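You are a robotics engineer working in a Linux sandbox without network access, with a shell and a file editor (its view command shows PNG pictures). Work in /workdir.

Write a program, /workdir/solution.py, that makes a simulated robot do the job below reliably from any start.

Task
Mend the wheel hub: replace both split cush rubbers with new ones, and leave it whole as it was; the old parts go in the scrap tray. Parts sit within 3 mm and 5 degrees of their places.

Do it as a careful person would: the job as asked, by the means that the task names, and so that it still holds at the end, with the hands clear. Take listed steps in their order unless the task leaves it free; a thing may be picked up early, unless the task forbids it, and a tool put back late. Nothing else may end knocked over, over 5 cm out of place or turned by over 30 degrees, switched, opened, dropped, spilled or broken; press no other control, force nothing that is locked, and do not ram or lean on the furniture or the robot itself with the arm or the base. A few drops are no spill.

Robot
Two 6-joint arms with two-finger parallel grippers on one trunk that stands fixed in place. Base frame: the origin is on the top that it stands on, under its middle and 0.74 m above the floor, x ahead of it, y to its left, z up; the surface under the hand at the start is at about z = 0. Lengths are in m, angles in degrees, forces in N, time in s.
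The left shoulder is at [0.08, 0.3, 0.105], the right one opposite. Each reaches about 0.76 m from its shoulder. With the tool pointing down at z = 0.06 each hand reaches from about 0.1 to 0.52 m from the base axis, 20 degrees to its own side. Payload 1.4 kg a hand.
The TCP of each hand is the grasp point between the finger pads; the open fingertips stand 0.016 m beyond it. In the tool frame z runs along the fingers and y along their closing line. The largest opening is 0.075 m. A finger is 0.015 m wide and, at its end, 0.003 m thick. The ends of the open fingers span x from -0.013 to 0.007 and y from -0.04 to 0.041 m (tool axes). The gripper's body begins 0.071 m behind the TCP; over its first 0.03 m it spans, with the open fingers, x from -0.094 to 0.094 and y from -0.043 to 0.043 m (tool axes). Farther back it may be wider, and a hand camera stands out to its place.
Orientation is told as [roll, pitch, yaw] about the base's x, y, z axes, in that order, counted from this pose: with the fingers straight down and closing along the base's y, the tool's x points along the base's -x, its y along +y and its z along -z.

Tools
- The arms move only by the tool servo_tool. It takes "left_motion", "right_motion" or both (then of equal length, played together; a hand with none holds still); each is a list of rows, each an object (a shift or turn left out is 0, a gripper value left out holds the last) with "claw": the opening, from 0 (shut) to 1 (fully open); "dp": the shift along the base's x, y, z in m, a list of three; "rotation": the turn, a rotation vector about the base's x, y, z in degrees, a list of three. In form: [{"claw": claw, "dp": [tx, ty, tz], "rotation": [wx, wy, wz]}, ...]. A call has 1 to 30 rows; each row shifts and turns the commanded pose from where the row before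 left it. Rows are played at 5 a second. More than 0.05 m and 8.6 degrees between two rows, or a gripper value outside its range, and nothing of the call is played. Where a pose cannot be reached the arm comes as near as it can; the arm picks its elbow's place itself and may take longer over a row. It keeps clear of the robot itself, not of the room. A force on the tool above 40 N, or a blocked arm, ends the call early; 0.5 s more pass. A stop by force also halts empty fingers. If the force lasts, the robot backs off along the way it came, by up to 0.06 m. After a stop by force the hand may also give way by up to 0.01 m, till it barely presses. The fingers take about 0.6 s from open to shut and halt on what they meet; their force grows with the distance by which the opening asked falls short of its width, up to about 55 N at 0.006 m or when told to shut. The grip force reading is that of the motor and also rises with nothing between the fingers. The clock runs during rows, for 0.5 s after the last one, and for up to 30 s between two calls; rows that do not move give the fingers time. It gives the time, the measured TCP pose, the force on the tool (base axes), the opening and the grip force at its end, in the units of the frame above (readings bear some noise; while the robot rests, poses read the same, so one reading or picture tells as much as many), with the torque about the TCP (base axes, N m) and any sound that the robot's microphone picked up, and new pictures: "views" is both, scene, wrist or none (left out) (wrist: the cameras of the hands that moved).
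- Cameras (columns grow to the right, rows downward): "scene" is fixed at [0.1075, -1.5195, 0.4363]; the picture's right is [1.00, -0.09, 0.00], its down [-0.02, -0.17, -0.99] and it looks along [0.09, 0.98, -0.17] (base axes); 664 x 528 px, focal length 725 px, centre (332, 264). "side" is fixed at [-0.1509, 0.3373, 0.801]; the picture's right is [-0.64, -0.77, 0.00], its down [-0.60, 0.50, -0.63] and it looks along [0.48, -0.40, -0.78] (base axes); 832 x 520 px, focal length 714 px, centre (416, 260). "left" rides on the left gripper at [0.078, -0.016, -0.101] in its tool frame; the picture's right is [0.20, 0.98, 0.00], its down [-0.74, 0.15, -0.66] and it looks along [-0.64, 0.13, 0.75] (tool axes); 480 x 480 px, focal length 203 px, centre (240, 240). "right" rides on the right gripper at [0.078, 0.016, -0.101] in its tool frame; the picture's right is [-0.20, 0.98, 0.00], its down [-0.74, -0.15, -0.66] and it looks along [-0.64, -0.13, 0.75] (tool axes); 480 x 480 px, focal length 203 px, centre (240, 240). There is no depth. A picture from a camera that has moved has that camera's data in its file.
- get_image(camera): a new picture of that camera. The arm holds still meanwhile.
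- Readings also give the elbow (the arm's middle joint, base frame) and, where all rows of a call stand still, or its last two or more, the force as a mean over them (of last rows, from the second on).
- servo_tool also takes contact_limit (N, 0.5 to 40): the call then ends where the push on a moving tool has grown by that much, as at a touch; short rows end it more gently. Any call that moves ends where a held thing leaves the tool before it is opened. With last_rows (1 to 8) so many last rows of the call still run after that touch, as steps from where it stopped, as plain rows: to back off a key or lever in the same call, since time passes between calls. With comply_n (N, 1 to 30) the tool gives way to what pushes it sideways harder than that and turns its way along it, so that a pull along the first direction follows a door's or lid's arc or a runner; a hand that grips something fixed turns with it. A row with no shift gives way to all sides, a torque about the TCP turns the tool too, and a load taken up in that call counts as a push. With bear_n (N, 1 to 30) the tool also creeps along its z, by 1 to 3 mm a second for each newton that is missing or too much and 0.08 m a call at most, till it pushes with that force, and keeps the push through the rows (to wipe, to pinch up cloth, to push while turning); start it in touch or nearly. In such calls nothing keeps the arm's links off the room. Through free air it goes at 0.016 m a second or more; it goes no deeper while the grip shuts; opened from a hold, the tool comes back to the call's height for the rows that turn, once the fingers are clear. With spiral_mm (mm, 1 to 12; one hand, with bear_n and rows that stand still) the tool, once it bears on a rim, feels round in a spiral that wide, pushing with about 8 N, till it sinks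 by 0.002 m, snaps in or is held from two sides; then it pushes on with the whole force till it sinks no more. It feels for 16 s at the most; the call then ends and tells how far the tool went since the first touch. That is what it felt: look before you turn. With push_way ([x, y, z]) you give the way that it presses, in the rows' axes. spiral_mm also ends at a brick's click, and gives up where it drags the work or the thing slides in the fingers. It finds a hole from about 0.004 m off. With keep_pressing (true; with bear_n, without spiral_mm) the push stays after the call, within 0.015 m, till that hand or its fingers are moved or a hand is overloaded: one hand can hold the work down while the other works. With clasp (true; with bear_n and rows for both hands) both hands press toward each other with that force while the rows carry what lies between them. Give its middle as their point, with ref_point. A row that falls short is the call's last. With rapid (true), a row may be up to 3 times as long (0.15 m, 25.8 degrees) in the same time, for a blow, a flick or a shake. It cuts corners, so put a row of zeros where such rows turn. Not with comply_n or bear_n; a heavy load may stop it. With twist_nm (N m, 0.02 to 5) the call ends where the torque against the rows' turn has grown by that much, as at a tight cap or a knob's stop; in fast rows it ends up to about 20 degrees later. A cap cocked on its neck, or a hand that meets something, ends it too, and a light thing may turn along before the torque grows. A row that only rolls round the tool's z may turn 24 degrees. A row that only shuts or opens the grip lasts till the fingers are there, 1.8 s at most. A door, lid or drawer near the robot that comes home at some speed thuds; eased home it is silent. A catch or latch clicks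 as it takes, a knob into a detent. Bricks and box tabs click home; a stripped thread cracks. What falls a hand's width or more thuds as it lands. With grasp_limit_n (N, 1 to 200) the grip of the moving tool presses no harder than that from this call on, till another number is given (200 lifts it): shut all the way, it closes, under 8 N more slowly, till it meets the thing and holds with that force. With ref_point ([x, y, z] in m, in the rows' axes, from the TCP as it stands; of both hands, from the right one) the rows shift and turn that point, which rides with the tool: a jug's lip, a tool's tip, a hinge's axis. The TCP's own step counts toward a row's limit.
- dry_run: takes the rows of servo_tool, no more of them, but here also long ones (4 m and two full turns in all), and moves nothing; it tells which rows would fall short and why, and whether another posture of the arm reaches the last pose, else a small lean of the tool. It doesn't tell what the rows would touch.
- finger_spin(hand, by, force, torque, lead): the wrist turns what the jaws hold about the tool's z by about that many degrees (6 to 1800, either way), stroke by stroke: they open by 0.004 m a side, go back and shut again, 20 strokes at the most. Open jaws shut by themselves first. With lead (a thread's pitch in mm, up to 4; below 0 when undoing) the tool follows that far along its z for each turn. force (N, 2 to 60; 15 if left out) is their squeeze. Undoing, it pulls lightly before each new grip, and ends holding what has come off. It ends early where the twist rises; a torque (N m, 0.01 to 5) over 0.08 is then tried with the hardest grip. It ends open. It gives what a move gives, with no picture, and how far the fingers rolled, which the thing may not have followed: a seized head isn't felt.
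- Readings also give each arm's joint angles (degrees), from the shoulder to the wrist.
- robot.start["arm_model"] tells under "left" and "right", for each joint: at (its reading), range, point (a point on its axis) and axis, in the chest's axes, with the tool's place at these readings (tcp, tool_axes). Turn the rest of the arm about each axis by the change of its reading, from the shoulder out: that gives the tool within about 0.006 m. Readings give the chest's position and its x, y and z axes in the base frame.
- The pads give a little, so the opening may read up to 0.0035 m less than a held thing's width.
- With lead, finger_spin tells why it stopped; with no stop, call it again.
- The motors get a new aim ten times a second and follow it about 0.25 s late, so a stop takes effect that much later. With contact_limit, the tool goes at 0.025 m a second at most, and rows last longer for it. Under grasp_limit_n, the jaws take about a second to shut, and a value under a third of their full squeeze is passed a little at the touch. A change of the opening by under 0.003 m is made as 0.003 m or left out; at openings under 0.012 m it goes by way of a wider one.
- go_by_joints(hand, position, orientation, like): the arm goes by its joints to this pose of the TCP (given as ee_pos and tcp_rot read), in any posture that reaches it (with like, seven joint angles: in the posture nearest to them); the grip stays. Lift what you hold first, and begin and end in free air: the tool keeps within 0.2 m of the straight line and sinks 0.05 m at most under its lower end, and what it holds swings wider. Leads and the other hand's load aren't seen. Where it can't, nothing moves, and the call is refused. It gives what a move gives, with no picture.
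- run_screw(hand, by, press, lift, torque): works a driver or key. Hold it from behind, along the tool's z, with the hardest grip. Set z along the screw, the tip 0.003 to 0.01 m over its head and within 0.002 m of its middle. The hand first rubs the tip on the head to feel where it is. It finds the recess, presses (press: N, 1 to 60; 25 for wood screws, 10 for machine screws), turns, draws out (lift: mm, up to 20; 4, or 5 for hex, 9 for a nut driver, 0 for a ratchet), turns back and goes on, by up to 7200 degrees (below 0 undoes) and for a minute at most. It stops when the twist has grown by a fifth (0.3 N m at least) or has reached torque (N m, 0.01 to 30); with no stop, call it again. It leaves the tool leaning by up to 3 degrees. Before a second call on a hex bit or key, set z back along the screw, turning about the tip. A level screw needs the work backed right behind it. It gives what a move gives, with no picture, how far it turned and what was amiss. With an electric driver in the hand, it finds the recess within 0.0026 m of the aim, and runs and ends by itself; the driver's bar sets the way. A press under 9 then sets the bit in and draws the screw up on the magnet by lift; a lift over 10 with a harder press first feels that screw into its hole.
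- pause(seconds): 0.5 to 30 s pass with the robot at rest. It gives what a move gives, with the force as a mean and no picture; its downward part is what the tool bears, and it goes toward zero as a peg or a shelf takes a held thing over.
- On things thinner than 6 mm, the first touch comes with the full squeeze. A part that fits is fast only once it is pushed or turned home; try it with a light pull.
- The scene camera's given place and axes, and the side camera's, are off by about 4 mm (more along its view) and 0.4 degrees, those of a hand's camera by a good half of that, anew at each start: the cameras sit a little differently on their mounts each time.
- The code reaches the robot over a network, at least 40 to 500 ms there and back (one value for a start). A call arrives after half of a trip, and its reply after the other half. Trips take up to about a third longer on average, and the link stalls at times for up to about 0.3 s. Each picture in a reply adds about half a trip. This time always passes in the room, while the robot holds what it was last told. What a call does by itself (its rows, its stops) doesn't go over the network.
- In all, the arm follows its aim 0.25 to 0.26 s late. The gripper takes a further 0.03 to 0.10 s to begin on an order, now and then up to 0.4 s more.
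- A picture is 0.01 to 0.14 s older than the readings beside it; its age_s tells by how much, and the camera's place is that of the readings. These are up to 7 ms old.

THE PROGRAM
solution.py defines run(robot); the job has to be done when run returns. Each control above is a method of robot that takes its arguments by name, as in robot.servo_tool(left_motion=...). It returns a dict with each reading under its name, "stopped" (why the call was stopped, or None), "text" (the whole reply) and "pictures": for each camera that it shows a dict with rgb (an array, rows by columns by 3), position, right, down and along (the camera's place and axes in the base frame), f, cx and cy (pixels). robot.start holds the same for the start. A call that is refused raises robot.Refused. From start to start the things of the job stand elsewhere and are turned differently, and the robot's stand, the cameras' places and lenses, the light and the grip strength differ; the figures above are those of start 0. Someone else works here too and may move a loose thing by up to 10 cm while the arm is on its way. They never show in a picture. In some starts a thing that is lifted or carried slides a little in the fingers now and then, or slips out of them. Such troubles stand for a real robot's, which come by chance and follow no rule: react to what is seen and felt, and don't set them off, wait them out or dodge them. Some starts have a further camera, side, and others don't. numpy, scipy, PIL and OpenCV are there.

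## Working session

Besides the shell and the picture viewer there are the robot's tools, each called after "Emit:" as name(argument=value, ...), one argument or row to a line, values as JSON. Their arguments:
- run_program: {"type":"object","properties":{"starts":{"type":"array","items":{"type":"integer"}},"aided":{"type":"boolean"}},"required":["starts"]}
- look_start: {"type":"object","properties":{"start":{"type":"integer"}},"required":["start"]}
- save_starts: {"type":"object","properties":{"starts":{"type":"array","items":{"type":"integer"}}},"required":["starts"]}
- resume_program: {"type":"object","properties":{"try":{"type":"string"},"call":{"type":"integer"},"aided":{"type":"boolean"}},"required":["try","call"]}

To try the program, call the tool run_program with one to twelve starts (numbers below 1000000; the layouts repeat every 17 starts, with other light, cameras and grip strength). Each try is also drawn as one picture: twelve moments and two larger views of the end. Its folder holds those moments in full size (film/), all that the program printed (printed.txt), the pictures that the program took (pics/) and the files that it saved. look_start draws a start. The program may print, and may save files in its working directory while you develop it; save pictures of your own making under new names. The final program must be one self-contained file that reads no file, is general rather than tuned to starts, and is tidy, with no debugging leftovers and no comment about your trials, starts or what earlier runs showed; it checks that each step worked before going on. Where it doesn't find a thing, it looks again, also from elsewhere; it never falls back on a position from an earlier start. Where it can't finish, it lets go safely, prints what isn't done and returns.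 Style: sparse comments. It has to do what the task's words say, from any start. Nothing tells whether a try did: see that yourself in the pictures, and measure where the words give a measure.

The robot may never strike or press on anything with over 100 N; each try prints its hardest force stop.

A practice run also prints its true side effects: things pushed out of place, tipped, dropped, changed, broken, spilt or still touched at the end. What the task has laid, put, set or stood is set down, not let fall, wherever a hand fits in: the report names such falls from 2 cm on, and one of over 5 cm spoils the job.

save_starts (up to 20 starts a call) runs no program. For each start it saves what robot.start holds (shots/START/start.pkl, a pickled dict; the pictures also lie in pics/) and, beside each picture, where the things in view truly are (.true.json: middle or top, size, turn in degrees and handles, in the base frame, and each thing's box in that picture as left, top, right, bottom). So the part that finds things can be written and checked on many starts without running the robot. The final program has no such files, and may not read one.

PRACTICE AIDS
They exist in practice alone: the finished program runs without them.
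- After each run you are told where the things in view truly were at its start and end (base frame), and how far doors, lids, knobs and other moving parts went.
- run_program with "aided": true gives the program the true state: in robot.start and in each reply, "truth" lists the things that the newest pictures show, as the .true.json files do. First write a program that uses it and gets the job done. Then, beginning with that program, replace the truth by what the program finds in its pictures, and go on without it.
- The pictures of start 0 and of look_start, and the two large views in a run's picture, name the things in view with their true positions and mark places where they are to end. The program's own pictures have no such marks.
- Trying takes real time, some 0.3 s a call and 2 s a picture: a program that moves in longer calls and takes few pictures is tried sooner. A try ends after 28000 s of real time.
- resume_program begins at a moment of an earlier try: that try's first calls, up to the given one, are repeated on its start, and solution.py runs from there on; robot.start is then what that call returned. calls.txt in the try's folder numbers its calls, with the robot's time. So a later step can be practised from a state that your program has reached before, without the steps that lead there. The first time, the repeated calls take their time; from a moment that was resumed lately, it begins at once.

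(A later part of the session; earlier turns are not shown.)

```bash
cd /workdir && cat src/1_geometry.py src/2_vision.py
```

```text
"""Replace the split cush rubbers of a wheel hub, guided by the hand cameras."""
import contextlib
import itertools

import cv2
import numpy as np
from scipy.optimize import least_squares
from scipy.spatial.distance import cdist
from scipy.spatial.transform import Rotation

X, Y, Z = np.eye(3)
DEG = np.pi / 180
inv = np.linalg.inv
norm = np.linalg.norm

# Part sizes. Hub and carrier share one frame when assembled, with its origin on the bench.
FACE_Z, RIM_R, FLANGE_R, FLANGE_Z, FOOT_Z, FLANGE_T = 0.0626, 0.066, 0.076, 0.0446, 0.0084, 0.004
POCKET_R, SEAT_Z, PROUD_Z = 0.0163, 0.048, 0.076
RUBBER_R, RUBBER_H, BEVEL = 0.01475, 0.028, 0.0009
PIN_Z, PLATE_Z, PLATE_T, BOLT_Z, BOSS_Z, SPACER_Z = 0.056, 0.09, 0.0055, 0.0963, 0.108, 0.126
TIP_R, ROOT_R, RECESS_R, BOSS_R, SPACER_R, BOLT_R = 0.0839, 0.0765, 0.036, 0.024, 0.013, 0.0069
TEETH, FIFTH = 40, 72 * DEG
TRAY_HALF, TRAY_FLOOR, TRAY_H = np.array([0.075, 0.055]), 0.004, 0.03
LEAFLET_HALF, LEAFLET_H, LEAFLET_RUN, LEAFLET_DEPTH = 0.21, 0.265, 0.15, 0.193


class Retry(Exception):
    """A step did not work; look again and try anew."""


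class Dropped(Retry):
    """What an arm held has left its fingers."""


class Unseen(Retry):
    """A picture does not show what it should."""


class Stuck(Exception):
    """The job cannot be finished."""


def turn(vector):
    return Rotation.from_rotvec(vector).as_matrix()


def spin(axis, angle):
    return turn(np.multiply.outer(angle, axis).reshape(-1, 3)).reshape(np.shape(angle) + (3, 3))


def rotvec(R):
    return Rotation.from_matrix(R).as_rotvec()


def swing(a, b):
    """The rotation vector that turns the axis a onto the nearer end of the axis b."""
    b = b if a @ b >= 0 else -b
    return unit(np.cross(a, b)) * np.arccos(min(1.0, a @ b))


def pose(p=(0, 0, 0), R=np.eye(3)):
    T = np.zeros(np.broadcast_shapes(np.shape(p)[:-1], np.shape(R)[:-2]) + (4, 4))
    T[..., :3, :3], T[..., :3, 3], T[..., 3, 3] = R, p, 1
    return T


def apply(T, P):
    P = np.asarray(P, float)
    if P.ndim == 1:
        return T[..., :3, :3] @ P + T[..., :3, 3]
    return P @ np.swapaxes(T[..., :3, :3], -1, -2) + T[..., None, :3, 3]


def raised(T, height):
    return pose(Z * height) @ T


def yaw_of(T):
    return np.arctan2(T[1, 0] - T[0, 1], T[0, 0] + T[1, 1])


def tilt_of(T):
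    return np.arccos(np.clip(T[2, 2], -1, 1))


def upright(xy, z=0.0, yaw=0.0):
    return pose((xy[0], xy[1], z), spin(Z, yaw))


def wrap(angle, period=2 * np.pi):
    return (angle + period / 2) % period - period / 2


def unit(v):
    return v / np.maximum(norm(v, axis=-1, keepdims=True), 1e-12)


def polar(r, angle, z):
    return np.stack(np.broadcast_arrays(r * np.cos(angle), r * np.sin(angle), z), -1).astype(float)


def ring(r, z, n, phase=0.0):
    return polar(r, phase + np.arange(n) * 2 * np.pi / n, z)


def lattice(*axes):
    return np.stack(np.meshgrid(*axes, indexing="ij"), -1).reshape(-1, len(axes)).astype(float)


def ramp(value, low, high):
    return np.clip((value - low) / (high - low), 0, 1)


POCKETS, MIDDLE = ring(0.046, 0, 5), Z * RUBBER_H / 2


class View:
    """A picture with its camera pose and maps of colour classes (+1 yes, -1 no, 0 hidden)."""

    def __init__(self, picture):
        self.picture = picture  # dbg
        self.arm = None
        self.image = cv2.GaussianBlur(np.asarray(picture["rgb"], np.float32), (0, 0), 0.6)
        U, _, V = np.linalg.svd(np.array([picture["right"], picture["down"], picture["along"]]).T)
        self.T = pose(picture["position"], U @ V)
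        self.f = float(picture["f"])
        self.centre = np.array([picture["cx"], picture["cy"]]) - 0.5
        self.open = np.ones(self.image.shape[:2], np.float32)
        r, g, b = cv2.split(cv2.GaussianBlur(self.image, (0, 0), 0.8) + 4)
        red, blue = np.log(r / g), np.log(b / g)
        green = ramp(red, -0.14, -0.26) * ramp(red + blue, -0.13, -0.28) * ramp(blue, 0.2, 0.1)
        bench = np.median(g[green > 0.8]) if (green > 0.8).sum() > 500 else np.median(g)
        dark = ramp(g / bench, 0.85, 0.6) * ramp(red - blue, 0.35, 0.2)
        green *= ramp(g / bench, 0.3, 0.5)
        scarlet = ramp(red, 0.4, 0.65) * ramp(blue, -0.55, -0.4)
        warm = ramp(red - blue, 0.1, 0.3) * ramp(red, -0.08, 0.02) * (1 - scarlet)
        black = dark * (1 - green)
        self.classes = {"bench": green, "red": scarlet, "warm": warm, "black": black,
                        "tan": warm * ramp(blue, -0.65, -0.45),
                        "grey": (1 - green) * (1 - warm) * (1 - scarlet) * (1 - black)}

    @property
    def eye(self):
        return self.T[:3, 3]

    def project(self, P):
        q = (P - self.eye) @ self.T[:3, :3]
        return self.centre + self.f * q[..., :2] / np.maximum(q[..., 2:], 1e-4)

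    @staticmethod
    def sample(image, uv):
        grid = np.clip(uv, -1e4, 1e4).astype(np.float32).reshape(-1, uv.shape[-2], 2)
        return cv2.remap(image, grid, None, cv2.INTER_LINEAR).reshape(uv.shape[:-1] + image.shape[2:])

    def shows(self, name, P):
        return self.sample((2 * self.classes[name] - 1) * self.open, self.project(P))

    def colours(self, P):
        uv = self.project(P)
        return self.sample(self.image, uv)[self.sample(self.open, uv) > 0.99] + 4

    def share(self, P):
        """How much of these points is in sight."""
        return (self.sample(self.open, self.project(P)) > 0.99).mean()

    def cover(self, P):
        """Mark the outline round these points as hidden."""
        outline = cv2.convexHull(np.clip(self.project(P), -5e3, 5e3).round().astype(np.int32))
        cv2.fillConvexPoly(self.open, outline, 0)


def search(views, T, terms, spread, pivot=(0, 0, 0), first=600):
    """Random search round T for the pose at which the marked points show the expected colours."""
    random = np.random.default_rng(0)
    spread = np.array(spread, float)
    for level in range(9):
        step = random.uniform(-1, 1, (300 if level else first, 6)) * spread * 0.55 ** level
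        step[0] = 0
        centre = apply(T, pivot)
        poses = pose(centre + step[:, :3], turn(step[:, 3:])) @ pose(-centre) @ T
        score = sum(weight * view.shows(name, apply(poses, P)).mean(1)
                    for name, P, weight in terms for view in views)
        T = poses[score.argmax()]
    return T, score.max() / sum(abs(weight) for _, _, weight in terms)


def best_yaw(view, T, terms):
    poses = T @ pose(R=spin(Z, np.arange(-36, 36) * DEG))
    return poses[sum(weight * view.shows(name, apply(poses, P)).mean(1) for name, P, weight in terms).argmax()]


def on_pockets(r, z, n):
    return (POCKETS[:, None] + ring(r, z, n)).reshape(-1, 3)


def frame_of(half, z, n=6):
    side = np.linspace(-1, 1, n)
    flat = np.vstack([lattice(side, [-1, 1]), lattice([-1, 1], side)]) * half
    return np.column_stack([flat, np.full(len(flat), z)])


CARRIER_DISC = [("warm", np.vstack([ring(r, PLATE_Z, 24, r * 99) for r in (0.057, 0.066, 0.074)]), 1.0),
                ("warm", np.vstack([ring(r, PLATE_Z - 0.003, 24, r * 99) for r in (0.089, 0.096)]), -0.8),
                ("warm", np.vstack([ring(r, PLATE_Z, 12) for r in (0.015, 0.031)]), -0.6)]
CARRIER_BOLTS = [("warm", on_pockets(0.004, BOLT_Z - 0.002, 5), -0.5),
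                 ("warm", np.vstack([ring(0.046, PLATE_Z, 5, a * DEG) for a in (16, 36, 56)]), 0.3)]
HUB_DISC = [("bench", np.vstack([ring(0.062, FACE_Z, 24), ring(0.072, FLANGE_Z, 24), ring(0.072, FOOT_Z, 24)]), -1.0),
            ("bench", np.vstack([ring(0.084, z, 24, z * 99) for z in (FOOT_Z, FLANGE_Z)]), 0.6),
            ("grey", np.vstack([ring(0.02, FACE_Z, 12), ring(0.008, FACE_Z, 6)]), 0.8)]
HUB_RUBBERS = [("grey", on_pockets(0.0105, PROUD_Z - 0.003, 8), -1.0),
               ("grey", np.vstack([ring(r, FACE_Z + 0.003, 5, FIFTH / 2) for r in (0.035, 0.046, 0.057)]), 0.6)]
TRAY_DISC = [("red", np.vstack([ring(0.015, 0.015, 8), ring(0.04, 0.015, 16)]), 1.0), ("red", ring(0.11, 0.015, 24), -0.5)]
TRAY_SHAPE = [("red", np.vstack([frame_of(TRAY_HALF * 0.5, TRAY_FLOOR), frame_of(TRAY_HALF - 0.007, 0.026)]), 1.0),
              ("red", np.vstack([frame_of(TRAY_HALF + 0.008, z) for z in (0, TRAY_H)]), -1.0)]
SLOPE = np.array([[1, 0, LEAFLET_H / LEAFLET_RUN], Y, Z])
LEAFLET_SHAPE = [("bench", lattice([0.004, 0.012, 0.03, 0.06], np.linspace(-0.2, 0.2, 21), [0]) @ SLOPE, -1.0),
                 ("bench", lattice([-0.006, -0.015], np.linspace(-0.2, 0.2, 21), [0]), 0.8),
                 ("bench", lattice([0.005, 0.02], [-0.24, -0.222, 0.222, 0.24], [0]) @ SLOPE, 0.25)]

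# Edge models are rows of point, tangent, colour step from outside to inside (0: any), and visibility.
WARMER, DARKER = np.array([1.0, 0, -1]), np.array([-0.5, -0.5, -0.5])
GREYER, BLACKER, REDDER = np.array([1.0, -1, 1]), np.array([0.5, -1.5, 0.5]), np.array([0.6, -0.4, -0.2])
STEP = {"good": DARKER, "split": WARMER, "empty": np.zeros(3)}
RUBBER_PROFILE = np.array([(RUBBER_R - BEVEL, RUBBER_H), (RUBBER_R, RUBBER_H - BEVEL), (RUBBER_R, BEVEL), (RUBBER_R - BEVEL, 0)])
RUBBER = np.vstack([ring(r, z, 36) for r, z in RUBBER_PROFILE])
CARRIER = np.vstack([ring(TIP_R + 0.001, z, 40) for z in (PLATE_Z, PLATE_Z - PLATE_T)] + [ring(0.015, SPACER_Z, 12)])
TRAY = np.vstack([ring(0.008, z, 16) + (*corner * (TRAY_HALF - 0.008), 0)
                  for corner in lattice([-1, 1], [-1, 1]) for z in (0, TRAY_H)])


def edge_rows(P, tangent, colour, visible=True):
    return np.column_stack([P, np.broadcast_to(tangent, P.shape), np.broadcast_to(colour, P.shape),
                            np.broadcast_to(visible, len(P))])


def hidden(P, eye, cylinders):
    ray, out = eye - P, np.zeros(len(P), bool)
    for x, y, r, low, high in cylinders:
        near, far = np.maximum((low - P[:, 2]) / ray[:, 2], 0), np.minimum((high - P[:, 2]) / ray[:, 2], 1)
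        offset = P[:, :2] - (x, y)
        t = -(offset * ray[:, :2]).sum(1) / np.maximum((ray[:, :2] ** 2).sum(1), 1e-12)
        t = np.clip(t, near, np.maximum(near, far))
        out |= (far > near + 1e-4) & (norm(offset + t[:, None] * ray[:, :2], axis=1) < r)
    return out


def seen_on(P, eye, z):
    return P + (eye - P) * ((z - P[:, 2]) / (eye[2] - P[:, 2]))[:, None]


def outline(eye, centre, profile, colour, n, cylinders=(), wanted=None):
    """The silhouette of a round thing with this (radius, height) profile, listed from the top down."""
    out, profile = ring(1, 0, n), np.array(profile)
    reach, steps = ((eye - centre) * out).sum(1)[:, None], np.diff(profile, axis=0)
    facing = (eye[2] - profile[:-1, 1]) * steps[:, 0] > (reach - profile[:-1, 0]) * steps[:, 1]
    corner = np.cumprod(facing, 1).sum(1)
    P = centre + out * profile[corner, :1] + profile[corner, 1:] * Z
    return edge_rows(P, np.cross(Z, out), colour, (corner < (wanted or len(profile))) & ~hidden(P, eye, cylinders))


def carrier_edges(eye):
    angles = ((np.arange(TEETH)[:, None] + [-0.3, -0.1, 0.1, 0.3]) * 2 * np.pi / TEETH).ravel()
    corners = polar(np.tile([ROOT_R, TIP_R, TIP_R, ROOT_R], TEETH), angles, PLATE_Z)
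    sides = np.roll(corners, -1, 0) - corners
    flank = np.arange(4 * TEETH) % 4 != 1
    P, tangent = (corners + sides / 2)[flank], unit(sides)[flank]
    out = np.cross(tangent, Z)
    P[:, 2] -= PLATE_T * (((eye - P) * out).sum(1) > 0)
    tower = [(0, 0, BOSS_R + 0.002, 0.08, BOSS_Z + 0.001), (0, 0, SPACER_R + 0.002, 0.1, SPACER_Z + 0.001)]
    visible = ~hidden(P, eye, tower)
    for z in PLATE_Z - PLATE_T * np.array([0, 0.5, 1]):
        q = seen_on(P + 0.0012 * out, eye, z)
        phase = np.abs(wrap(np.arctan2(q[:, 1], q[:, 0]) * TEETH / (2 * np.pi), 1))
        visible &= norm(q[:, :2], axis=1) > np.interp(phase, [0.1, 0.3], [TIP_R, ROOT_R])
    bolts = [(x, y, BOLT_R + 0.0015, 0.08, BOLT_Z) for x, y, _ in POCKETS]
    recess = outline(eye, 0 * Z, [(RECESS_R, PLATE_Z)], -WARMER, 40, tower + bolts)
    recess[:, 2] -= PLATE_T * (((eye - recess[:, :3]) * recess[:, :3])[:, :2].sum(1) < 0)
    heads = [outline(eye, c, [(BOLT_R, BOLT_Z), (BOLT_R, PLATE_Z)], -WARMER, 12, tower) for c in POCKETS]
    return np.vstack([edge_rows(P, tangent, WARMER, visible), recess] + heads)


def hub_edges(eye, kinds):
    """kinds tells for each pocket what it holds: good, split, empty, or None where that is not known."""
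    rubbers = [(x, y, RUBBER_R + 0.0015, 0.06, PROUD_Z + 0.001)
               for (x, y, _), kind in zip(POCKETS, kinds) if kind != "empty"]
    drum = [(0, 0, RIM_R + 0.001, 0.04, FACE_Z)]
    rows = []
    for centre, kind in zip(POCKETS, kinds):
        others = [c for c in rubbers if norm(centre[:2] - c[:2]) > 0.01]
        if kind is not None:
            mouth = outline(eye, centre, [(POCKET_R, FACE_Z)], STEP[kind], 28, others)
            mouth[:, 9] *= ring(1, 0, 28) @ (eye - centre) > 0.03
            rows.append(mouth)
        if kind in ("good", "split"):
            rows.append(outline(eye, centre, RUBBER_PROFILE + (0, SEAT_Z), STEP[kind], 28, others, 2))
    rim = outline(eye, 0 * Z, [(RIM_R, FACE_Z), (RIM_R, FLANGE_Z)], GREYER, 72, rubbers, 1)
    flange = outline(eye, 0 * Z, [(FLANGE_R, FLANGE_Z), (FLANGE_R, FLANGE_Z - FLANGE_T)], GREYER, 72, rubbers + drum)
    for edges, z in ((rim, FLANGE_Z), (flange, FOOT_Z)):
        edges[:, 9] *= norm(seen_on(edges[:, :3], eye, z)[:, :2], axis=1) > FLANGE_R + 0.002
    foot = outline(eye, 0 * Z, [(FLANGE_R, FOOT_Z), (FLANGE_R, FOOT_Z - FLANGE_T)], GREYER, 72,
                   drum + [(0, 0, FLANGE_R + 0.001, FLANGE_Z - FLANGE_T - 0.001, FLANGE_Z + 0.001)])
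    return np.vstack(rows + [rim, flange, foot])


def silhouette(eye, P, colour, n=56):
    """The outline of the convex body round these points."""
    ray = unit(P.mean(0) - eye)
    across = unit(np.cross(ray, (0.3, 0.5, 0.1)))
    flat = (P - eye) @ np.array([across, np.cross(ray, across)]).T / ((P - eye) @ ray)[:, None]
    hull = cv2.convexHull(flat.astype(np.float32), clockwise=True, returnPoints=False)[:, 0]
    hull = np.r_[hull, hull[0]]
    way = np.r_[0, np.cumsum(norm(np.diff(flat[hull], axis=0), axis=1))]
    side, share = np.divmod(np.interp((np.arange(n) + 0.5) / n * way[-1], way, np.arange(len(way))), 1)
    start, step = P[hull[side.astype(int)]], np.diff(P[hull], axis=0)[side.astype(int)]
    return edge_rows(start + share[:, None] * step, unit(step), colour)


def finger_lines(side, opening):
    """The outer and the inner outline of a finger in the tool frame."""
    outer = np.array([(0.008, 0.0016, 0.013), (0.0079, 0.004, 0), (0.0078, 0.007, -0.015),
                      (0.0077, 0.0135, -0.03), (0.0076, 0.0198, -0.045)])
    inner = np.array([(-0.0068, 0, 0.012), (-0.0174, 0, 0), (-0.0277, 0, -0.015), (-0.038, 0, -0.03)])
    return [(line + Y * opening / 2) * (1, side, 1) for line in (outer, inner)]


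def finger_edges(opening):
    along = np.linspace(0.1, 0.9, 5)
    return np.vstack([edge_rows(a + np.outer(along, b - a), unit(b - a), 0 * Z)
                      for side in (1, -1) for line in finger_lines(side, opening) for a, b in zip(line, line[1:])])


def match_edges(view, T, edges, reach):
    """For each model edge, the nearest fitting edge in the picture across it."""
    uv = view.project(apply(T, edges[:, :3]))
    tangent = unit(view.project(apply(T, edges[:, :3] + 1e-4 * edges[:, 3:6])) - uv)
    normal = np.column_stack([-tangent[:, 1], tangent[:, 0]])
    offsets = np.arange(-reach - 1, reach + 1.01, 0.5)
    grid = uv[:, None] + offsets[:, None] * normal[:, None]
    profile, clear = view.sample(view.image, grid), view.sample(view.open, grid) > 0.99
    step, colour = profile[:, :-2] - profile[:, 2:], edges[:, None, 6:9]
    strength = np.where(colour.any(2), (step * colour).sum(2), norm(step, axis=2))
    before, here, after = strength[:, :-2], strength[:, 1:-1], strength[:, 2:]
    peak = (here >= before) & (here >= after) & clear[:, :-4] & clear[:, 4:]
    score = np.where(peak, here * np.exp(-0.5 * (offsets[2:-2] / reach) ** 2), 0)
    best = np.arange(len(score)), score.argmax(1)
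    bend = np.minimum(before[best] - 2 * here[best] + after[best], -1e-6)
    offset = offsets[2:-2][best[1]] + 0.25 * np.clip((before[best] - after[best]) / bend, -1, 1)
    seen = (edges[:, 9] > 0) & clear[:, len(offsets) // 2]
    return uv + offset[:, None] * normal, normal, ramp(score[best], 3, 12) * seen, seen


def track(view, T, model, pivot, reaches=(5, 4, 3, 2, 2), doubt=(0.03, 0.1)):
    """Fit the pose of an edge model. Gives the pose and the share of its edges in view that fit."""
    start = T
    prior = 0.3 / np.repeat(doubt, 6 // len(doubt)) ** 2
    for reach in reaches:
        edges = model(apply(inv(T), view.eye))
        goal, normal, weight, seen = match_edges(view, T, edges, reach)
        for _ in range(5):
            P, centre = apply(T, edges[:, :3]), apply(T, pivot)
            q = apply(inv(view.T), P)
            depth = np.maximum(q[:, 2:], 0.01)
            error = ((goal - view.project(P)) * normal).sum(1)
            slope = np.hstack([normal, -(normal * q[:, :2]).sum(1, keepdims=True) / depth]) * view.f / depth
            slope = slope @ view.T[:3, :3].T
            J = np.hstack([slope, np.cross(P - centre, slope)])
            trust = weight / (1 + (error / (0.35 * reach)) ** 2) ** 2
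            back = np.r_[apply(start, pivot) - centre, rotvec(start[:3, :3] @ T[:3, :3].T)]
            step = np.linalg.solve(J.T @ (J * trust[:, None]) + np.diag(prior), J.T @ (trust * error) + prior * back)
            T = pose(centre + step[:3], turn(step[3:])) @ pose(-centre) @ T
    fitting = (weight > 0.2) & (np.abs(error) < 1)
    view.drawn = getattr(view, "drawn", []) + [(view.project(apply(T, edges[seen, :3])), fitting[seen])]  # dbg
    return T, fitting.sum() / max(seen.sum(), 0.15 * len(seen))
```

```bash
cd /workdir && cat src/3_find.py
```

```text
def find_carrier(view, guess, spans=(0.015, 0.05, 0.14)):
    pivot = Z * PLATE_Z
    for span in spans:
        doubt = min(span, 0.05)
        T, _ = search([view], guess, CARRIER_DISC, (span, span, doubt / 2, 3 * doubt, 3 * doubt, 0), pivot, first=2500)
        T = best_yaw(view, T, CARRIER_BOLTS)
        T, _ = search([view], T, CARRIER_DISC + CARRIER_BOLTS, (0.003, 0.003, 0.008, 0.06, 0.06, 0.05), pivot)
        starts = [guess] + [T @ pose(R=spin(Z, twist * DEG)) for twist in (0, -3, 3)]
        fits = [track(view, start, carrier_edges, pivot) for start in starts]
        T, quality = max(fits, key=lambda fit: fit[1])
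        say("      carrier", brief(T, PLATE_Z), round(quality, 2))  # dbg
        if quality > 0.65:
            track(view, T, carrier_edges, pivot, (2,))  # dbg
            view.drawn = view.drawn[-1:]  # dbg
            return nearest_turn(T, guess)
    return None


def nearest_turn(T, guess):
    """Of the five like poses of hub or carrier, the one nearest to the guess."""
    twist = yaw_of(inv(guess) @ T)
    return T @ pose(R=spin(Z, wrap(twist, FIFTH) - twist))


def pocket_kinds(view, T):
    """What each pocket holds, told by its colour against that of the hub's face."""
    face = view.colours(apply(T, np.vstack([ring(r, FACE_Z, 5, FIFTH / 2) for r in (0.02, 0.03, 0.04, 0.05, 0.058)])))
    kinds = [None] * 5
    for pocket, centre in enumerate(POCKETS):
        top = view.colours(apply(T, centre + np.vstack([ring(r, PROUD_Z, 24) for r in (0.009, 0.012)])))
        if len(top) < 20 or len(face) < 8:
            continue
        whole = view.colours(apply(T, centre + np.vstack([ring(r, z, 12) for r in (0.002, 0.005, 0.009, 0.013)
                                                          for z in (PROUD_Z, 0.07)])))
        grey = np.percentile(face, 65, axis=0)
        tint, shade = np.median(top, 0) / grey, np.median(whole[:, 1]) / grey[1]
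        kinds[pocket] = "split" if tint[0] > 1.2 * tint[2] else "good" if shade < 0.52 else "empty" if shade > 0.68 else None
    return kinds


def track_hub(view, guess, kinds):
    T, quality = track(view, guess, lambda eye: hub_edges(eye, kinds), Z * FACE_Z, (7, 5, 4, 3, 2, 2), (0.01, 0.03))
    say("      hub", brief(T, FACE_Z), round(quality, 2))  # dbg
    return T if quality > 0.75 else None


def find_hub(view, guess, spans=(0.012, 0.05, 0.14)):
    pivot = Z * FACE_Z
    for span in spans:
        T = guess
        if span > 0.02:
            T, _ = search([view], T, HUB_DISC, (span, span, 0, 0, 0, 0), pivot, first=1500)
            T = best_yaw(view, T, HUB_RUBBERS)
        T, _ = search([view], T, HUB_DISC + HUB_RUBBERS, (0.012, 0.012, 0.006, 0.03, 0.03, 0.1), pivot)
        T, _ = track(view, T, lambda eye: hub_edges(eye, pocket_kinds(view, T)), pivot, (6, 5, 4))
        kinds = pocket_kinds(view, T)
        T = track_hub(view, T, kinds)
        if T is not None and sum(kind in ("good", "split") for kind in kinds) >= 2:
            return nearest_turn(T, guess)
    return None


BENCH_X, BENCH_Y, CELL = np.arange(-0.15, 0.62, 0.004), np.arange(-0.5, 0.75, 0.004), 0.004
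BENCH = lattice(BENCH_X, BENCH_Y, [0]).reshape(len(BENCH_X), len(BENCH_Y), 3)


def bare_bench(views):
    """The cells of the bench that some picture shows bare."""
    return np.any([cv2.blur(view.shows("bench", BENCH), (3, 3)) > 0.6 for view in views], 0)


def bench_end(bare):
    """How far to the left the bench goes."""
    return BENCH_Y[bare.sum(0) > 8].max()


def spot_rubbers(views, kind, ground="bench"):
    """Places where something of a rubber's size and colour is on this ground, with scores, the surest first."""
    colour = "tan" if kind == "split" else "black"
    middle = BENCH + MIDDLE + Z * TRAY_FLOOR * (ground == "red")
    score = np.zeros(BENCH.shape[:2])
    for view in views:
        cells = np.nonzero(cv2.blur(view.shows(colour, middle), (5, 5)) > 0.05)
        if not 0 < len(cells[0]) < 30000:
            continue
        ray = unit(middle[cells] - view.eye)
        across = unit(np.cross(ray, Z + 1e-3 * X))
        axes = np.stack([across, np.cross(ray, across), ray], 1)
        inside, around = (ring(r, 0, 16) @ axes + middle[cells][:, None] for r in (0.012, 0.025))
        score[cells] += (ramp(-view.shows(ground, inside).mean(1), 0.3, 1)
                         * ramp(view.shows(colour, inside).mean(1), -0.6, 0)
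                         * ramp(view.shows(ground, around).mean(1), -0.2, 1))
    for view in views:
        score *= cv2.blur(view.shows(ground, middle), (9, 9)) < 0.9
    score = cv2.GaussianBlur(score, (3, 3), 0)
    places = []
    while score.max() > 0.2 and len(places) < 8:
        place = BENCH[np.unravel_index(score.argmax(), score.shape)]
        places.append((place[:2], score.max()))
        score[norm(BENCH - place, axis=2) < 0.033] = 0
    return places


def find_rubber(view, guess, kind, span):
    """A rubber that stands or lies on the bench within span of the guess."""
    def model(eye):
        return silhouette(eye, RUBBER, WARMER if kind == "split" else BLACKER)

    pivot, reaches = Z * RUBBER_H / 2, (6, 4, 3, 2, 2)
    places = [place for place, _ in spot_rubbers([view], kind) if norm(place - guess[:2]) < span]
    for place in sorted(places, key=lambda place: norm(place - guess[:2])):
        fits = [track(view, upright(place), model, pivot, reaches, (0.01, 0.01, 0.003, 0.005, 0.005, 0.005))]
        if fits[0][1] < 0.9:
            for yaw in np.arange(0, 180, 20) * DEG:
                T = upright(place, RUBBER_R, yaw) @ pose(R=spin(Y, np.pi / 2)) @ pose(-pivot)
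                fits.append(track(view, T, model, pivot, reaches, (0.01, 0.01, 0.003, 0.005, 0.005, 0.3)))
        T, quality = max(fits, key=lambda fit: fit[1])
        say("      rubber", brief(T, 0.014), [round(float(fit[1]), 2) for fit in fits])  # dbg
        track(view, T, model, pivot, (2,), (1e-5, 1e-5))  # dbg
        view.drawn = view.drawn[-1:]  # dbg
        if quality > 0.65 and abs(apply(T, pivot)[2] - RUBBER_H / 2) < 0.012:
            return T
    return None


def seat_height(view, seat, shape=RUBBER):
    """How far a good rubber stands out of this seat."""
    def model(eye):
        edges = silhouette(eye, shape, 0 * Z, 80)
        return edges[edges[:, 2] > FACE_Z - SEAT_Z + 0.004]

    fits = [track(view, raised(seat, height), model, 0 * Z, (4, 3, 2, 2), (1e-5, 1e-5, 0.005, 1e-4, 1e-4, 1e-4))
            for height in (0, 0.005, 0.011)]
    T, quality = max(fits, key=lambda fit: fit[1])
    track(view, T, model, 0 * Z, (2,), (1e-5, 1e-5))  # dbg
    view.drawn = view.drawn[:-4] + view.drawn[-1:]  # dbg
    say("      seat", [(round(1000 * float((fit[0] - seat)[2, 3]), 1), round(float(fit[1]), 2)) for fit in fits])  # dbg
    return (T - seat)[2, 3] if quality > 0.5 else np.inf


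def spot(views, terms, height=0.0):
    """The three likeliest places over the bench for a round pattern."""
    grid = BENCH[::2, ::2].reshape(-1, 3) + Z * height
    score = sum(weight * view.shows(name, grid[:, None] + P[::2]).mean(1) for name, P, weight in terms for view in views)
    places = []
    for _ in range(3):
        places.append(pose(grid[score.argmax()]))
        score[norm(grid - places[-1][:3, 3], axis=1) < 0.08] = -np.inf
    return places


def find_tray(views, guess=None):
    def fit(view, T):
        T, quality = track(view, T, lambda eye: silhouette(eye, TRAY, REDDER, 120), 0 * Z, (16, 12, 9, 6, 4, 3, 2, 2),
                           (0.03, 0.03, 0.002, 0.005, 0.005, 0.3))
        return upright(T[:2, 3], 0, yaw_of(T)), quality * min(1, view.share(apply(T, TRAY)) / 0.5)

    fits = [] if guess is None else [fit(view, guess) for view in views if view.arm]
    for place in spot(views, TRAY_DISC):
        if not any(quality > 0.75 for _, quality in fits):
            T, _ = search(views, place, TRAY_SHAPE, (0.05, 0.05, 0, 0, 0, np.pi / 2), first=3000)
            fits += [fit(view, start @ pose(R=spin(Z, yaw))) for view in views if view.arm
                     for start in (T, place) for yaw in np.arange(4) * np.pi / 4]
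    T, quality = max(fits, key=lambda fit: fit[1], default=(None, 0))
    say("      tray", T is None or brief(T), round(quality, 2))  # dbg
    return T if quality > 0.55 else None


def find_leaflet(views, hub):
    """The leaflet that stands behind the hub."""
    fits = [search(views, upright(hub[:2, 3] + (0.17, y)), LEAFLET_SHAPE, (0.05, 0.08, 0, 0, 0, 0.2), first=1500)
            for y in (-0.12, 0, 0.12)]
    T, score = max(fits, key=lambda fit: fit[1])
    say("      leaflet", brief(T), [round(float(f[1]), 2) for f in fits])  # dbg
    return T if score > 0.4 else None
```

```bash
cd /workdir && cat src/4_kinematics.py src/5_arm.py src/6_scene.py
```

```text
JOINT_RANGE = np.array([(-148, 173), (-88, 118), (25, 175), (-88, 88), (2, 178), (-118, 118)]) * DEG
SHOULDER, UPPER_ARM, FOREARM = np.array([0.02, 0, 0.105]), 0.264, np.array([-0.06, 0, 0.245])
WRIST_LINK, TCP_OFFSET, DOWN = 0.074, np.array([0.044, 0, 0.1663]), np.diag([-1.0, 1, -1])
OPEN, TIP = 0.075, np.array([0, 0, 0.016])

# Balls (x, y, z, radius) that fill the links.
UPPER_BALLS = np.array([(0, 0, z, 0.042) for z in np.linspace(0.06, UPPER_ARM, 5)])
FORE_BALLS = np.array([(-0.06, 0, z, 0.042) for z in np.linspace(0.04, 0.245, 5)])
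WRIST_BALLS = np.array([(0, 0, 0.035, 0.04), (-0.051, 0, 0.07, 0.04)])


def hand_balls(side, opening):
    w = opening / 2
    half = np.array([(-0.002, w + 0.003, 0.009, 0.008), (-0.005, w + 0.006, -0.01, 0.012),
                     (-0.012, w + 0.01, -0.033, 0.018), (-0.02, w + 0.012, -0.058, 0.02),
                     (-0.062, w + 0.012, -0.06, 0.022), (-0.025, 0.03, -0.085, 0.023), (-0.066, 0.03, -0.085, 0.025)])
    middle = [(-0.044, 0, -0.12, 0.034), (-0.044, 0, -0.165, 0.036), (0.01, 0, -0.128, 0.014),
              (0.045, -0.01 * side, -0.118, 0.014), (0.08, -0.016 * side, -0.105, 0.02)]
    return np.vstack([half, half * (1, -1, 1, 1), middle])


class Chain:
    """The geometry of an arm whose joints lie at their readings plus offsets."""

    def __init__(self, side, offsets=np.zeros(6), shift=np.zeros(3), tilt=(0, 0)):
        self.side, self.offsets, self.base = side, offsets, np.array([0.06, 0.3 * side, 0]) + shift
        self.stand = pose(self.base, turn([*tilt, 0]))

    def frames(self, q):
        q, side = np.moveaxis(q + self.offsets, -1, 0), self.side
        upper = self.stand @ pose(R=spin(Z, -side * q[0])) @ pose(SHOULDER, spin(Y, q[1]))
        fore = upper @ pose(Z * UPPER_ARM, spin(Y, q[2]))
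        wrist = fore @ pose(FOREARM, spin(Y, q[3]))
        hand = wrist @ pose(Z * WRIST_LINK, spin(X, side * (np.pi / 2 - q[4])) @ spin(Z, -side * q[5]))
        return upper, fore, wrist, hand @ pose(TCP_OFFSET)

    def tool(self, q):
        return self.frames(q)[3]

    def joints(self, T):
        """Joint readings for a tool pose. Out of reach, the elbow's is out of its range."""
        T = inv(self.stand) @ T
        x, y, z = np.moveaxis(apply(T, -TCP_OFFSET), -1, 0)
        azimuth = np.arctan2(y, x)
        R = spin(Z, -azimuth) @ T[..., :3, :3]
        pitch = np.arctan2(R[..., 0, 2], R[..., 2, 2]) % (2 * np.pi)
        out = np.hypot(x, y) - SHOULDER[0] - WRIST_LINK * np.sin(pitch)
        up = z - SHOULDER[2] - WRIST_LINK * np.cos(pitch)
        fore = norm(FOREARM)
        bend = np.arccos(np.clip((out ** 2 + up ** 2 - UPPER_ARM ** 2 - fore ** 2) / (2 * UPPER_ARM * fore), -1, 1))
        shoulder = np.arctan2(out, up) - np.arctan2(fore * np.sin(bend), UPPER_ARM + fore * np.cos(bend))
        elbow = bend - np.arctan2(FOREARM[0], FOREARM[2])
        return np.stack([-self.side * azimuth, shoulder, elbow, pitch - shoulder - elbow,
                         np.pi / 2 + self.side * np.arcsin(np.clip(R[..., 1, 2], -1, 1)),
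                         -self.side * np.arctan2(R[..., 1, 0], R[..., 1, 1])], -1) - self.offsets

    def balls(self, q, hand):
        """Centres and radii of the balls that fill the arm, from the upper arm to the hand."""
        parts = UPPER_BALLS, FORE_BALLS, WRIST_BALLS, hand
        centres = [apply(frame, balls[:, :3]) for frame, balls in zip(self.frames(q), parts)]
        return np.concatenate(centres, -2), np.concatenate([balls[:, 3] for balls in parts])

    def perch(self, azimuth, reach, height, lean):
        """A posture in free air; the azimuth counts toward the robot's middle."""
        yaw = -self.side * azimuth * DEG
        return within_range(self.joints(stance(self.base + polar(reach, yaw, height), yaw, lean * DEG)))


def joint_margin(q):
    return np.minimum(q - JOINT_RANGE[:, 0], JOINT_RANGE[:, 1] - q).min(-1)


def within_range(q):
    return np.clip(q, JOINT_RANGE[:, 0] + 1.5 * DEG, JOINT_RANGE[:, 1] - 1.5 * DEG)


def stance(point, yaw, lean, tool_point=(0, 0, 0)):
    """The tool pose with tool_point at point, the pads upright and the fingers leaning toward yaw."""
    return pose(point, spin(Z, yaw) @ spin(Y, -np.asarray(lean)) @ DOWN) @ pose(-np.asarray(tool_point))


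def outside(*excess):
    """Signed distance from a convex body, given how far a point exceeds its bounds."""
    excess = np.array(np.broadcast_arrays(*excess))
    return norm(np.maximum(excess, 0), axis=0) + np.minimum(excess.max(0), 0)


def to_post(P, radius, top):
    return outside(norm(P[..., :2], axis=-1) - radius, P[..., 2] - top)


def to_rod(P, a, b, radius):
    share = np.clip(((P - a) * (b - a)).sum(-1, keepdims=True) / ((b - a) ** 2).sum(-1, keepdims=True), 0, 1)
    return norm(P - a - share * (b - a), axis=-1) - radius


def to_tray(P):
    x, y, z = np.moveaxis(np.abs(P), -1, 0)
    return outside(np.abs(outside(x - TRAY_HALF[0] + 0.002, y - TRAY_HALF[1] + 0.002)) - 0.003, z - TRAY_H)


def to_leaflet(P):
    x, y, z = np.moveaxis(P, -1, 0)
    front = (z * LEAFLET_RUN - x * LEAFLET_H) / np.hypot(LEAFLET_RUN, LEAFLET_H)
    return outside(np.max([front, z - LEAFLET_H - 0.01, x - LEAFLET_DEPTH], 0), np.abs(y) - LEAFLET_HALF - 0.01)


def to_mast(P):
    return np.minimum(to_post(P, 0.055, 0.1), to_rod(P, 0.08 * Z, np.array([-0.18, 0, 0.56]), 0.025))


def gripper_outlines(opening):
    """Point sets in the tool frame whose outlines hide the gripper in its camera's picture."""
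    outlines = [lattice([-0.1, -0.002], [-0.052, 0.052], [-0.11, -0.06]),
                lattice([-0.1, -0.005], [-0.045, 0.045], [-0.2, -0.1])]
    for side in (1, -1):
        root = (lattice([-0.085, 0.008], [0, 0.028], [-0.06]) + Y * opening / 2) * (1, side, 1)
        tip = (lattice([-0.004, 0.008], [0, 0.002], [0.016]) + Y * opening / 2) * (1, side, 1)
        outlines.append(np.vstack(finger_lines(side, opening) + [root, tip]))
    return outlines


class Arm:
    """One arm with its camera. read is the tool pose as the motors tell it, T the corrected one."""

    def __init__(self, robot, name):
        self.robot, self.name, self.side = robot, name, 1 if name == "left" else -1
        self.chain = self.nominal = Chain(self.side)
        self.load = self.hold = self.grasped = None
        self.mount_errors = []
        self.note(robot.start)
        self.aim = self.home = self.first_q = self.q
        self.first_place = self.read[:3, 3]

    def note(self, reply):
        R = Rotation.from_euler("xyz", reply[f"{self.name}_tcp_rot"], degrees=True).as_matrix()
        self.read = pose(reply[f"{self.name}_ee_pos"], R @ DOWN)
        self.q = self.nominal.joints(self.read)
        self.width = float(reply[f"{self.name}_gripper_width"])
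        self.force = np.array(reply[f"{self.name}_force"], float)
        self.picture = (reply.get("pictures") or {}).get(self.name)
        self.stopped = reply.get("stopped")
        record(self, reply)  # dbg

    @property
    def T(self):
        return self.chain.tool(self.q)

    def corrected(self, errors):
        """The chain with these joint offsets, this position error in the first posture and this tilt of its base."""
        drift = Chain(self.side, errors[:6], tilt=errors[9:]).tool(self.first_q)[:3, 3] - self.first_place
        return Chain(self.side, errors[:6], errors[6:9] - drift, errors[9:])

    def look(self):
        if self.picture is None:
            self.send([{"dp": [0, 0, 0]}], views="wrist")
        view, self.picture = View(self.picture), None
        view.T = inv(self.read) @ view.T
        if self.load is None and self.width > OPEN - 0.001:
            self.find_fingers(view)
        view.T = view.mount = pose(np.median(self.mount_errors or [0 * Z], 0)) @ view.T
        for points in gripper_outlines(self.width):
            view.cover(points)
        view.open = cv2.erode(view.open, np.ones((3, 3)))
        view.arm, view.q, view.T = self, self.q, self.T @ view.mount
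        keep(self, view)  # dbg
        return view

    def find_fingers(self, view):
        T, quality = track(view, np.eye(4), lambda eye: finger_edges(self.width), 0 * Z,
                           (9, 7, 5, 4, 3, 2, 2), doubt=(0.005, 1e-4))
        view.drawn = []  # dbg
        if quality > 0.6:
            self.mount_errors.append(-T[:3, 3])

    def send(self, rows, **options):
        self.note(self.robot.servo_tool(**{f"{self.name}_motion": rows}, **options))
        if self.load is None:
            return
        if self.stopped and "contact_limit" not in options:
            self.note({**self.robot.pause(seconds=1.0), "stopped": self.stopped})
        if self.width < (0.043 if self.load.kind == "carrier" else 0.016):
            raise Dropped(f"the fingers do not hold the {self.load}")

    def play(self, start, postures, opening=None, look=False, **options):
        """Go on from the start posture through these postures, one a row."""
        poses = self.nominal.tool(np.vstack([start, postures, postures[-1]]))
        rows = [{"dp": (b - a)[:3, 3].tolist(), "rotation": (rotvec(b[:3, :3] @ a[:3, :3].T) / DEG).tolist()}
                for a, b in zip(poses, poses[1:])]
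        if opening is not None:
            rows[0]["claw"] = min(1.0, opening / OPEN)
        for first in range(0, len(rows), 30):
            views = "wrist" if look and first + 30 >= len(rows) else "none"
            self.send(rows[first:first + 30], views=views, **options)
            if self.stopped:
                break
        self.aim = self.q if self.stopped else postures[-1]

    def follow(self, waypoints, **options):
        """Go by the joints from posture to posture."""
        pace, postures = 0.035 if self.load is None else 0.025, []
        for a, b in zip([self.q] + waypoints, waypoints):
            fine = self.nominal.tool(np.linspace(a, b, 9))
            shift = norm(np.diff(fine[:, :3, 3], axis=0), axis=1).max()
            angle = norm(rotvec(fine[1:, :3, :3] @ np.swapaxes(fine[:-1, :3, :3], 1, 2)), axis=1).max()
            postures.extend(np.linspace(a, b, int(8 * max(shift / pace, angle / (6 * DEG))) + 2)[1:])
        self.play(self.q, postures, **options)

    def glide(self, *goals, pace=0.012, touching=False, **options):
        """Go straight to each tool pose. In touch, the way starts at the last aim, which the soft arm trails."""
        start, poses = self.aim if touching else self.q, []
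        for a, b in zip((self.chain.tool(start),) + goals, goals):
            shift, angle = (b - a)[:3, 3], rotvec(b[:3, :3] @ a[:3, :3].T)
            rows = int(max(norm(shift) / pace, norm(angle) / (3 * DEG))) + 1
            share = np.minimum(np.arange(1, rows + (1 if b is goals[-1] else 4))[:, None] / rows, 1)
            poses.extend(pose(a[:3, 3] + share * shift, turn(share * angle) @ a[:3, :3]))
        self.play(start, within_range(self.chain.joints(np.array(poses))), **options)
        say("      glide off", ((self.T - b)[:3, 3] * 1000).round(1), (rotvec(self.T[:3, :3] @ b[:3, :3].T) / DEG).round(1))  # dbg

    def settle(self, goal, within=0.0008, **options):
        """Go to a tool pose in free air and correct what is left over."""
        for _ in range(3):
            self.glide(goal, **options)
            if norm((self.T - goal)[:3, 3]) < within or self.stopped:
                break

    def shift(self, step, look=True):
        self.glide(pose(step) @ self.chain.tool(self.aim), pace=0.004, touching=True, look=look)

    def wriggle(self, rise, twist, rows, radius=0.0):
        """Shift the aim upright while the load twists to and fro and circles, so that it does not jam."""
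        count = np.arange(1, rows + 1)
        swell = np.minimum(1, np.minimum(count, rows - count) / 2)
        here = self.chain.tool(self.aim)
        axis = (here @ self.hold)[:3, 3]
        moves = pose(axis + polar(radius * swell, count * 60 * DEG, rise * count / rows), spin(Z, twist * np.sin(count * 45 * DEG)))
        self.play(self.aim, within_range(self.chain.joints(moves @ pose(-axis) @ here)), look=True)

    def ease(self):
        """Take the push off the load, so that the hand stays put when it opens."""
        self.shift(Z * max(0, (self.T - self.chain.tool(self.aim))[2, 3]), look=False)
        for _ in range(4):
            if self.force[2] > 9:
                self.shift(0.002 * Z, look=False)

    def grip(self, opening):
        self.send([{"claw": min(1.0, opening / OPEN)}, {"dp": [0, 0, 0]}], grasp_limit_n=200)


class Calibration:
    """Learns the errors of both arms' readings from sights of parts that stand upright on the bench."""

    DOUBT = np.r_[np.array([0.8, 0.4, 0.4, 4, 3, 3]) * DEG, 0.002, 0.002, 0.003, 0.6 * DEG, 0.6 * DEG]

    def __init__(self, arms):
        self.arms, self.errors, self.sights = arms, np.zeros((2, len(self.DOUBT))), []

    def count(self, arm):
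        return sum(sight[0] is arm for sight in self.sights)

    def learn(self, view, T, pivot, height, unmoved=False):
        """T has its pivot at this height; all unmoved sights show one and the same pose. Gives T corrected."""
        seen = inv(view.arm.chain.tool(view.q)) @ T
        known = self.count(view.arm) > 1
        if tilt_of(T) > (4 if known else 14) * DEG or abs(apply(T, pivot)[2] - height) > (0.012 if known else 0.04):
            return T
        weight = min(1.0, 0.2 / norm(apply(T, pivot) - view.eye)) ** 1.5
        self.sights.append((view.arm, view.q, seen @ pose(pivot), height, weight, unmoved))
        self.sights = [sight for age, sight in enumerate(self.sights[::-1]) if sight[5] or age < 16][::-1]
        arms, q, things, heights, weights, shared = (np.array(column) for column in zip(*self.sights))

        def misfit(errors):
            P = things.copy()
            for arm, own in zip(self.arms, errors.reshape(2, -1)):
                if (arms == arm).any():
                    P[arms == arm] = arm.corrected(own).tool(q[arms == arm]) @ things[arms == arm]
            level = np.column_stack([P[:, :2, 2] / (0.3 * DEG), (P[:, 2, 3] - heights) / 0.001]) * weights[:, None]
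            flat = np.column_stack([P[:, :2, 3] / 0.0015, wrap(np.arctan2(P[:, 1, 0], P[:, 0, 0]) - yaw_of(T)) / (0.4 * DEG)])[shared]
            if shared.any():
                flat = (flat - np.average(flat, 0, weights[shared] ** 2)) * weights[shared, None]
            return np.r_[level.ravel(), flat.ravel(), (errors.reshape(2, -1) / self.DOUBT).ravel()]

        fit = least_squares(misfit, self.errors.ravel(), x_scale=np.tile(self.DOUBT, 2), loss="soft_l1", f_scale=2, max_nfev=12)
        self.errors = fit.x.reshape(2, -1)
        for arm, own in zip(self.arms, self.errors):
            arm.chain = arm.corrected(own)
        view.T = view.arm.chain.tool(view.q) @ view.mount
        own = self.errors[self.arms.index(view.arm)]  # dbg
        say("      offsets", view.arm.name, (own[:6] / DEG).round(1), (own[6:9] * 1000).round(1), (own[9:] / DEG).round(1), "was", brief(T, pivot[2]), "now", brief(view.arm.chain.tool(view.q) @ seen, pivot[2]))  # dbg
        return view.arm.chain.tool(view.q) @ seen


class Thing:
    def __init__(self, kind, T):
        self.kind, self.T, self.missing = kind, T, False

    def __str__(self):
        return self.kind + " rubber" * (self.kind in ("good", "split"))

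    @property
    def middle(self):
        return apply(self.T, Z * (PLATE_Z if self.kind == "carrier" else RUBBER_H / 2))

    @property
    def balls(self):
        if self.kind == "carrier":
            return np.vstack([np.column_stack([P, np.full(len(P), radius)]) for P, radius in
                              ((ring(0.076, PLATE_Z - 0.003, 14), 0.01), (POCKETS + Z * (PIN_Z + 0.007), 0.007))])
        return np.array([(0, 0, RUBBER_H / 2, 0.019)])

    def distance(self, P):
        local = apply(inv(self.T), P)
        if self.kind == "carrier":
            return np.minimum(to_post(local, TIP_R, BOLT_Z), to_post(local, BOSS_R, SPACER_Z))
        if self.kind == "hub":
            return np.minimum(to_post(local, FLANGE_R, FLANGE_Z), to_post(local, RIM_R, PROUD_Z))
        if self.kind == "tray":
            return to_tray(local)
        if self.kind == "wall":
            return -local[..., 1]
        if self.kind == "leaflet":
            return to_leaflet(local)
        return outside(norm(local[..., :2], axis=-1) - RUBBER_R, np.abs(local[..., 2] - RUBBER_H / 2) - RUBBER_H / 2)


class Planner:
    """Finds stances and routes that keep an arm clear of the things and of the robot."""

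    def __init__(self, arms):
        self.arms, self.things = arms, []

    def gaps(self, arm, q, opening, skip=(), alone=False):
        """For each obstacle, how far the arm and its load stay from it in these postures."""
        hand = hand_balls(arm.side, opening)
        if arm.load is not None and arm.load not in skip:
            balls = arm.load.balls
            hand = np.vstack([hand, np.column_stack([apply(arm.hold, balls[:, :3]), balls[:, 3]])])
        P, radii = arm.chain.balls(q, hand)
        gaps = [P[..., 2], to_mast(P)]
        gaps += [thing.distance(P) for thing in self.things if thing not in skip and thing is not arm.load]
        other = self.arms[arm is self.arms[0]]
        centres, sizes = other.chain.balls(other.home if alone else other.q, hand_balls(other.side, OPEN))
        gaps.append((cdist(P.reshape(-1, 3), centres) - sizes).min(1).reshape(P.shape[:-1]) - 0.015)
        gaps = [(gap - radii).min(-1) for gap in gaps]
        own = np.minimum(to_post(P - arm.nominal.base, 0.05, 0.15), to_rod(P, P[..., :1, :], P[..., 4:5, :], 0.035))
        return np.array(gaps + [(own - radii)[..., -len(hand):].min(-1)])

    def rate(self, arm, poses, heights, opening, skip=()):
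        """The cost of working at each tool pose, coming straight down through these heights."""
        q = arm.chain.joints(pose(np.outer(heights, Z))[:, None] @ poses)
        margin = joint_margin(q).min(0)
        cost = ramp(margin, 10 * DEG, 0) + 0.3 * (q[0, :, 5] / 1.5) ** 2 + 0.4 * (q[0, :, 4] - np.pi / 2) ** 2
        cost += ramp(q[0, :, 2], 60 * DEG, 25 * DEG)
        cost[margin < 1.5 * DEG] = np.inf
        able = np.isfinite(cost)
        if able.any():
            gaps = self.gaps(arm, q[:, able], opening, skip, alone=True).min(1)
            cost[able] += np.where(gaps.min(0) > 0.001, 3 * (ramp(gaps[1:], 0.04, 0) ** 2).sum(0), np.inf)
        return cost

    def route(self, arm, goal, opening):
        """Postures that lead to the goal posture."""
        ends = np.array([arm.q, goal])
        T = arm.chain.tool(ends)
        inward = unit((arm.chain.base - T[:, :3, 3]) * (1, 1, 0))
        shifts = lattice([0, 0.015, 0.04, 0.08, 0.14], [0, 0.06, 0.14])
        comfort, climb = (0.025, 5 * shifts[:, 0]) if arm.load else (0.045, 0)
        vias = arm.chain.joints(pose(shifts[:, :1, None] * Z + shifts[:, 1:, None] * inward) @ T)
        vias = within_range(vias)
        vias[0] = ends
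        least = np.minimum(self.gaps(arm, ends, opening).min(1) - 0.003, 0.008)

        def cost(a, b, n):
            q = np.linspace(a, b, n)
            gaps = self.gaps(arm, q, opening)
            length = norm(np.diff(arm.chain.tool(q)[..., :3, 3], axis=0), axis=-1).sum(0) + 0.1 * norm(b - a, axis=-1)
            near = (ramp(gaps, comfort, 0) ** 2).sum(0).mean(0)
            return np.where((gaps.min(1).T > least).all(-1).T, length * (1 + 25 * near), np.inf)

        first, last = (cost(np.broadcast_to(ends[i], vias[:, i].shape), vias[:, i], 9) + climb for i in (0, 1))
        total = first[:, None] + cost(*np.broadcast_arrays(vias[:, None, 0], vias[None, :, 1]), 25) + last
        if not np.isfinite(total.min()):
            return None
        i, j = np.unravel_index(total.argmin(), total.shape)
        say("      route", shifts[i], shifts[j], round(total.min(), 2))  # dbg
        return [vias[i, 0]] * bool(i) + [vias[j, 1]] * bool(j) + [goal]
```

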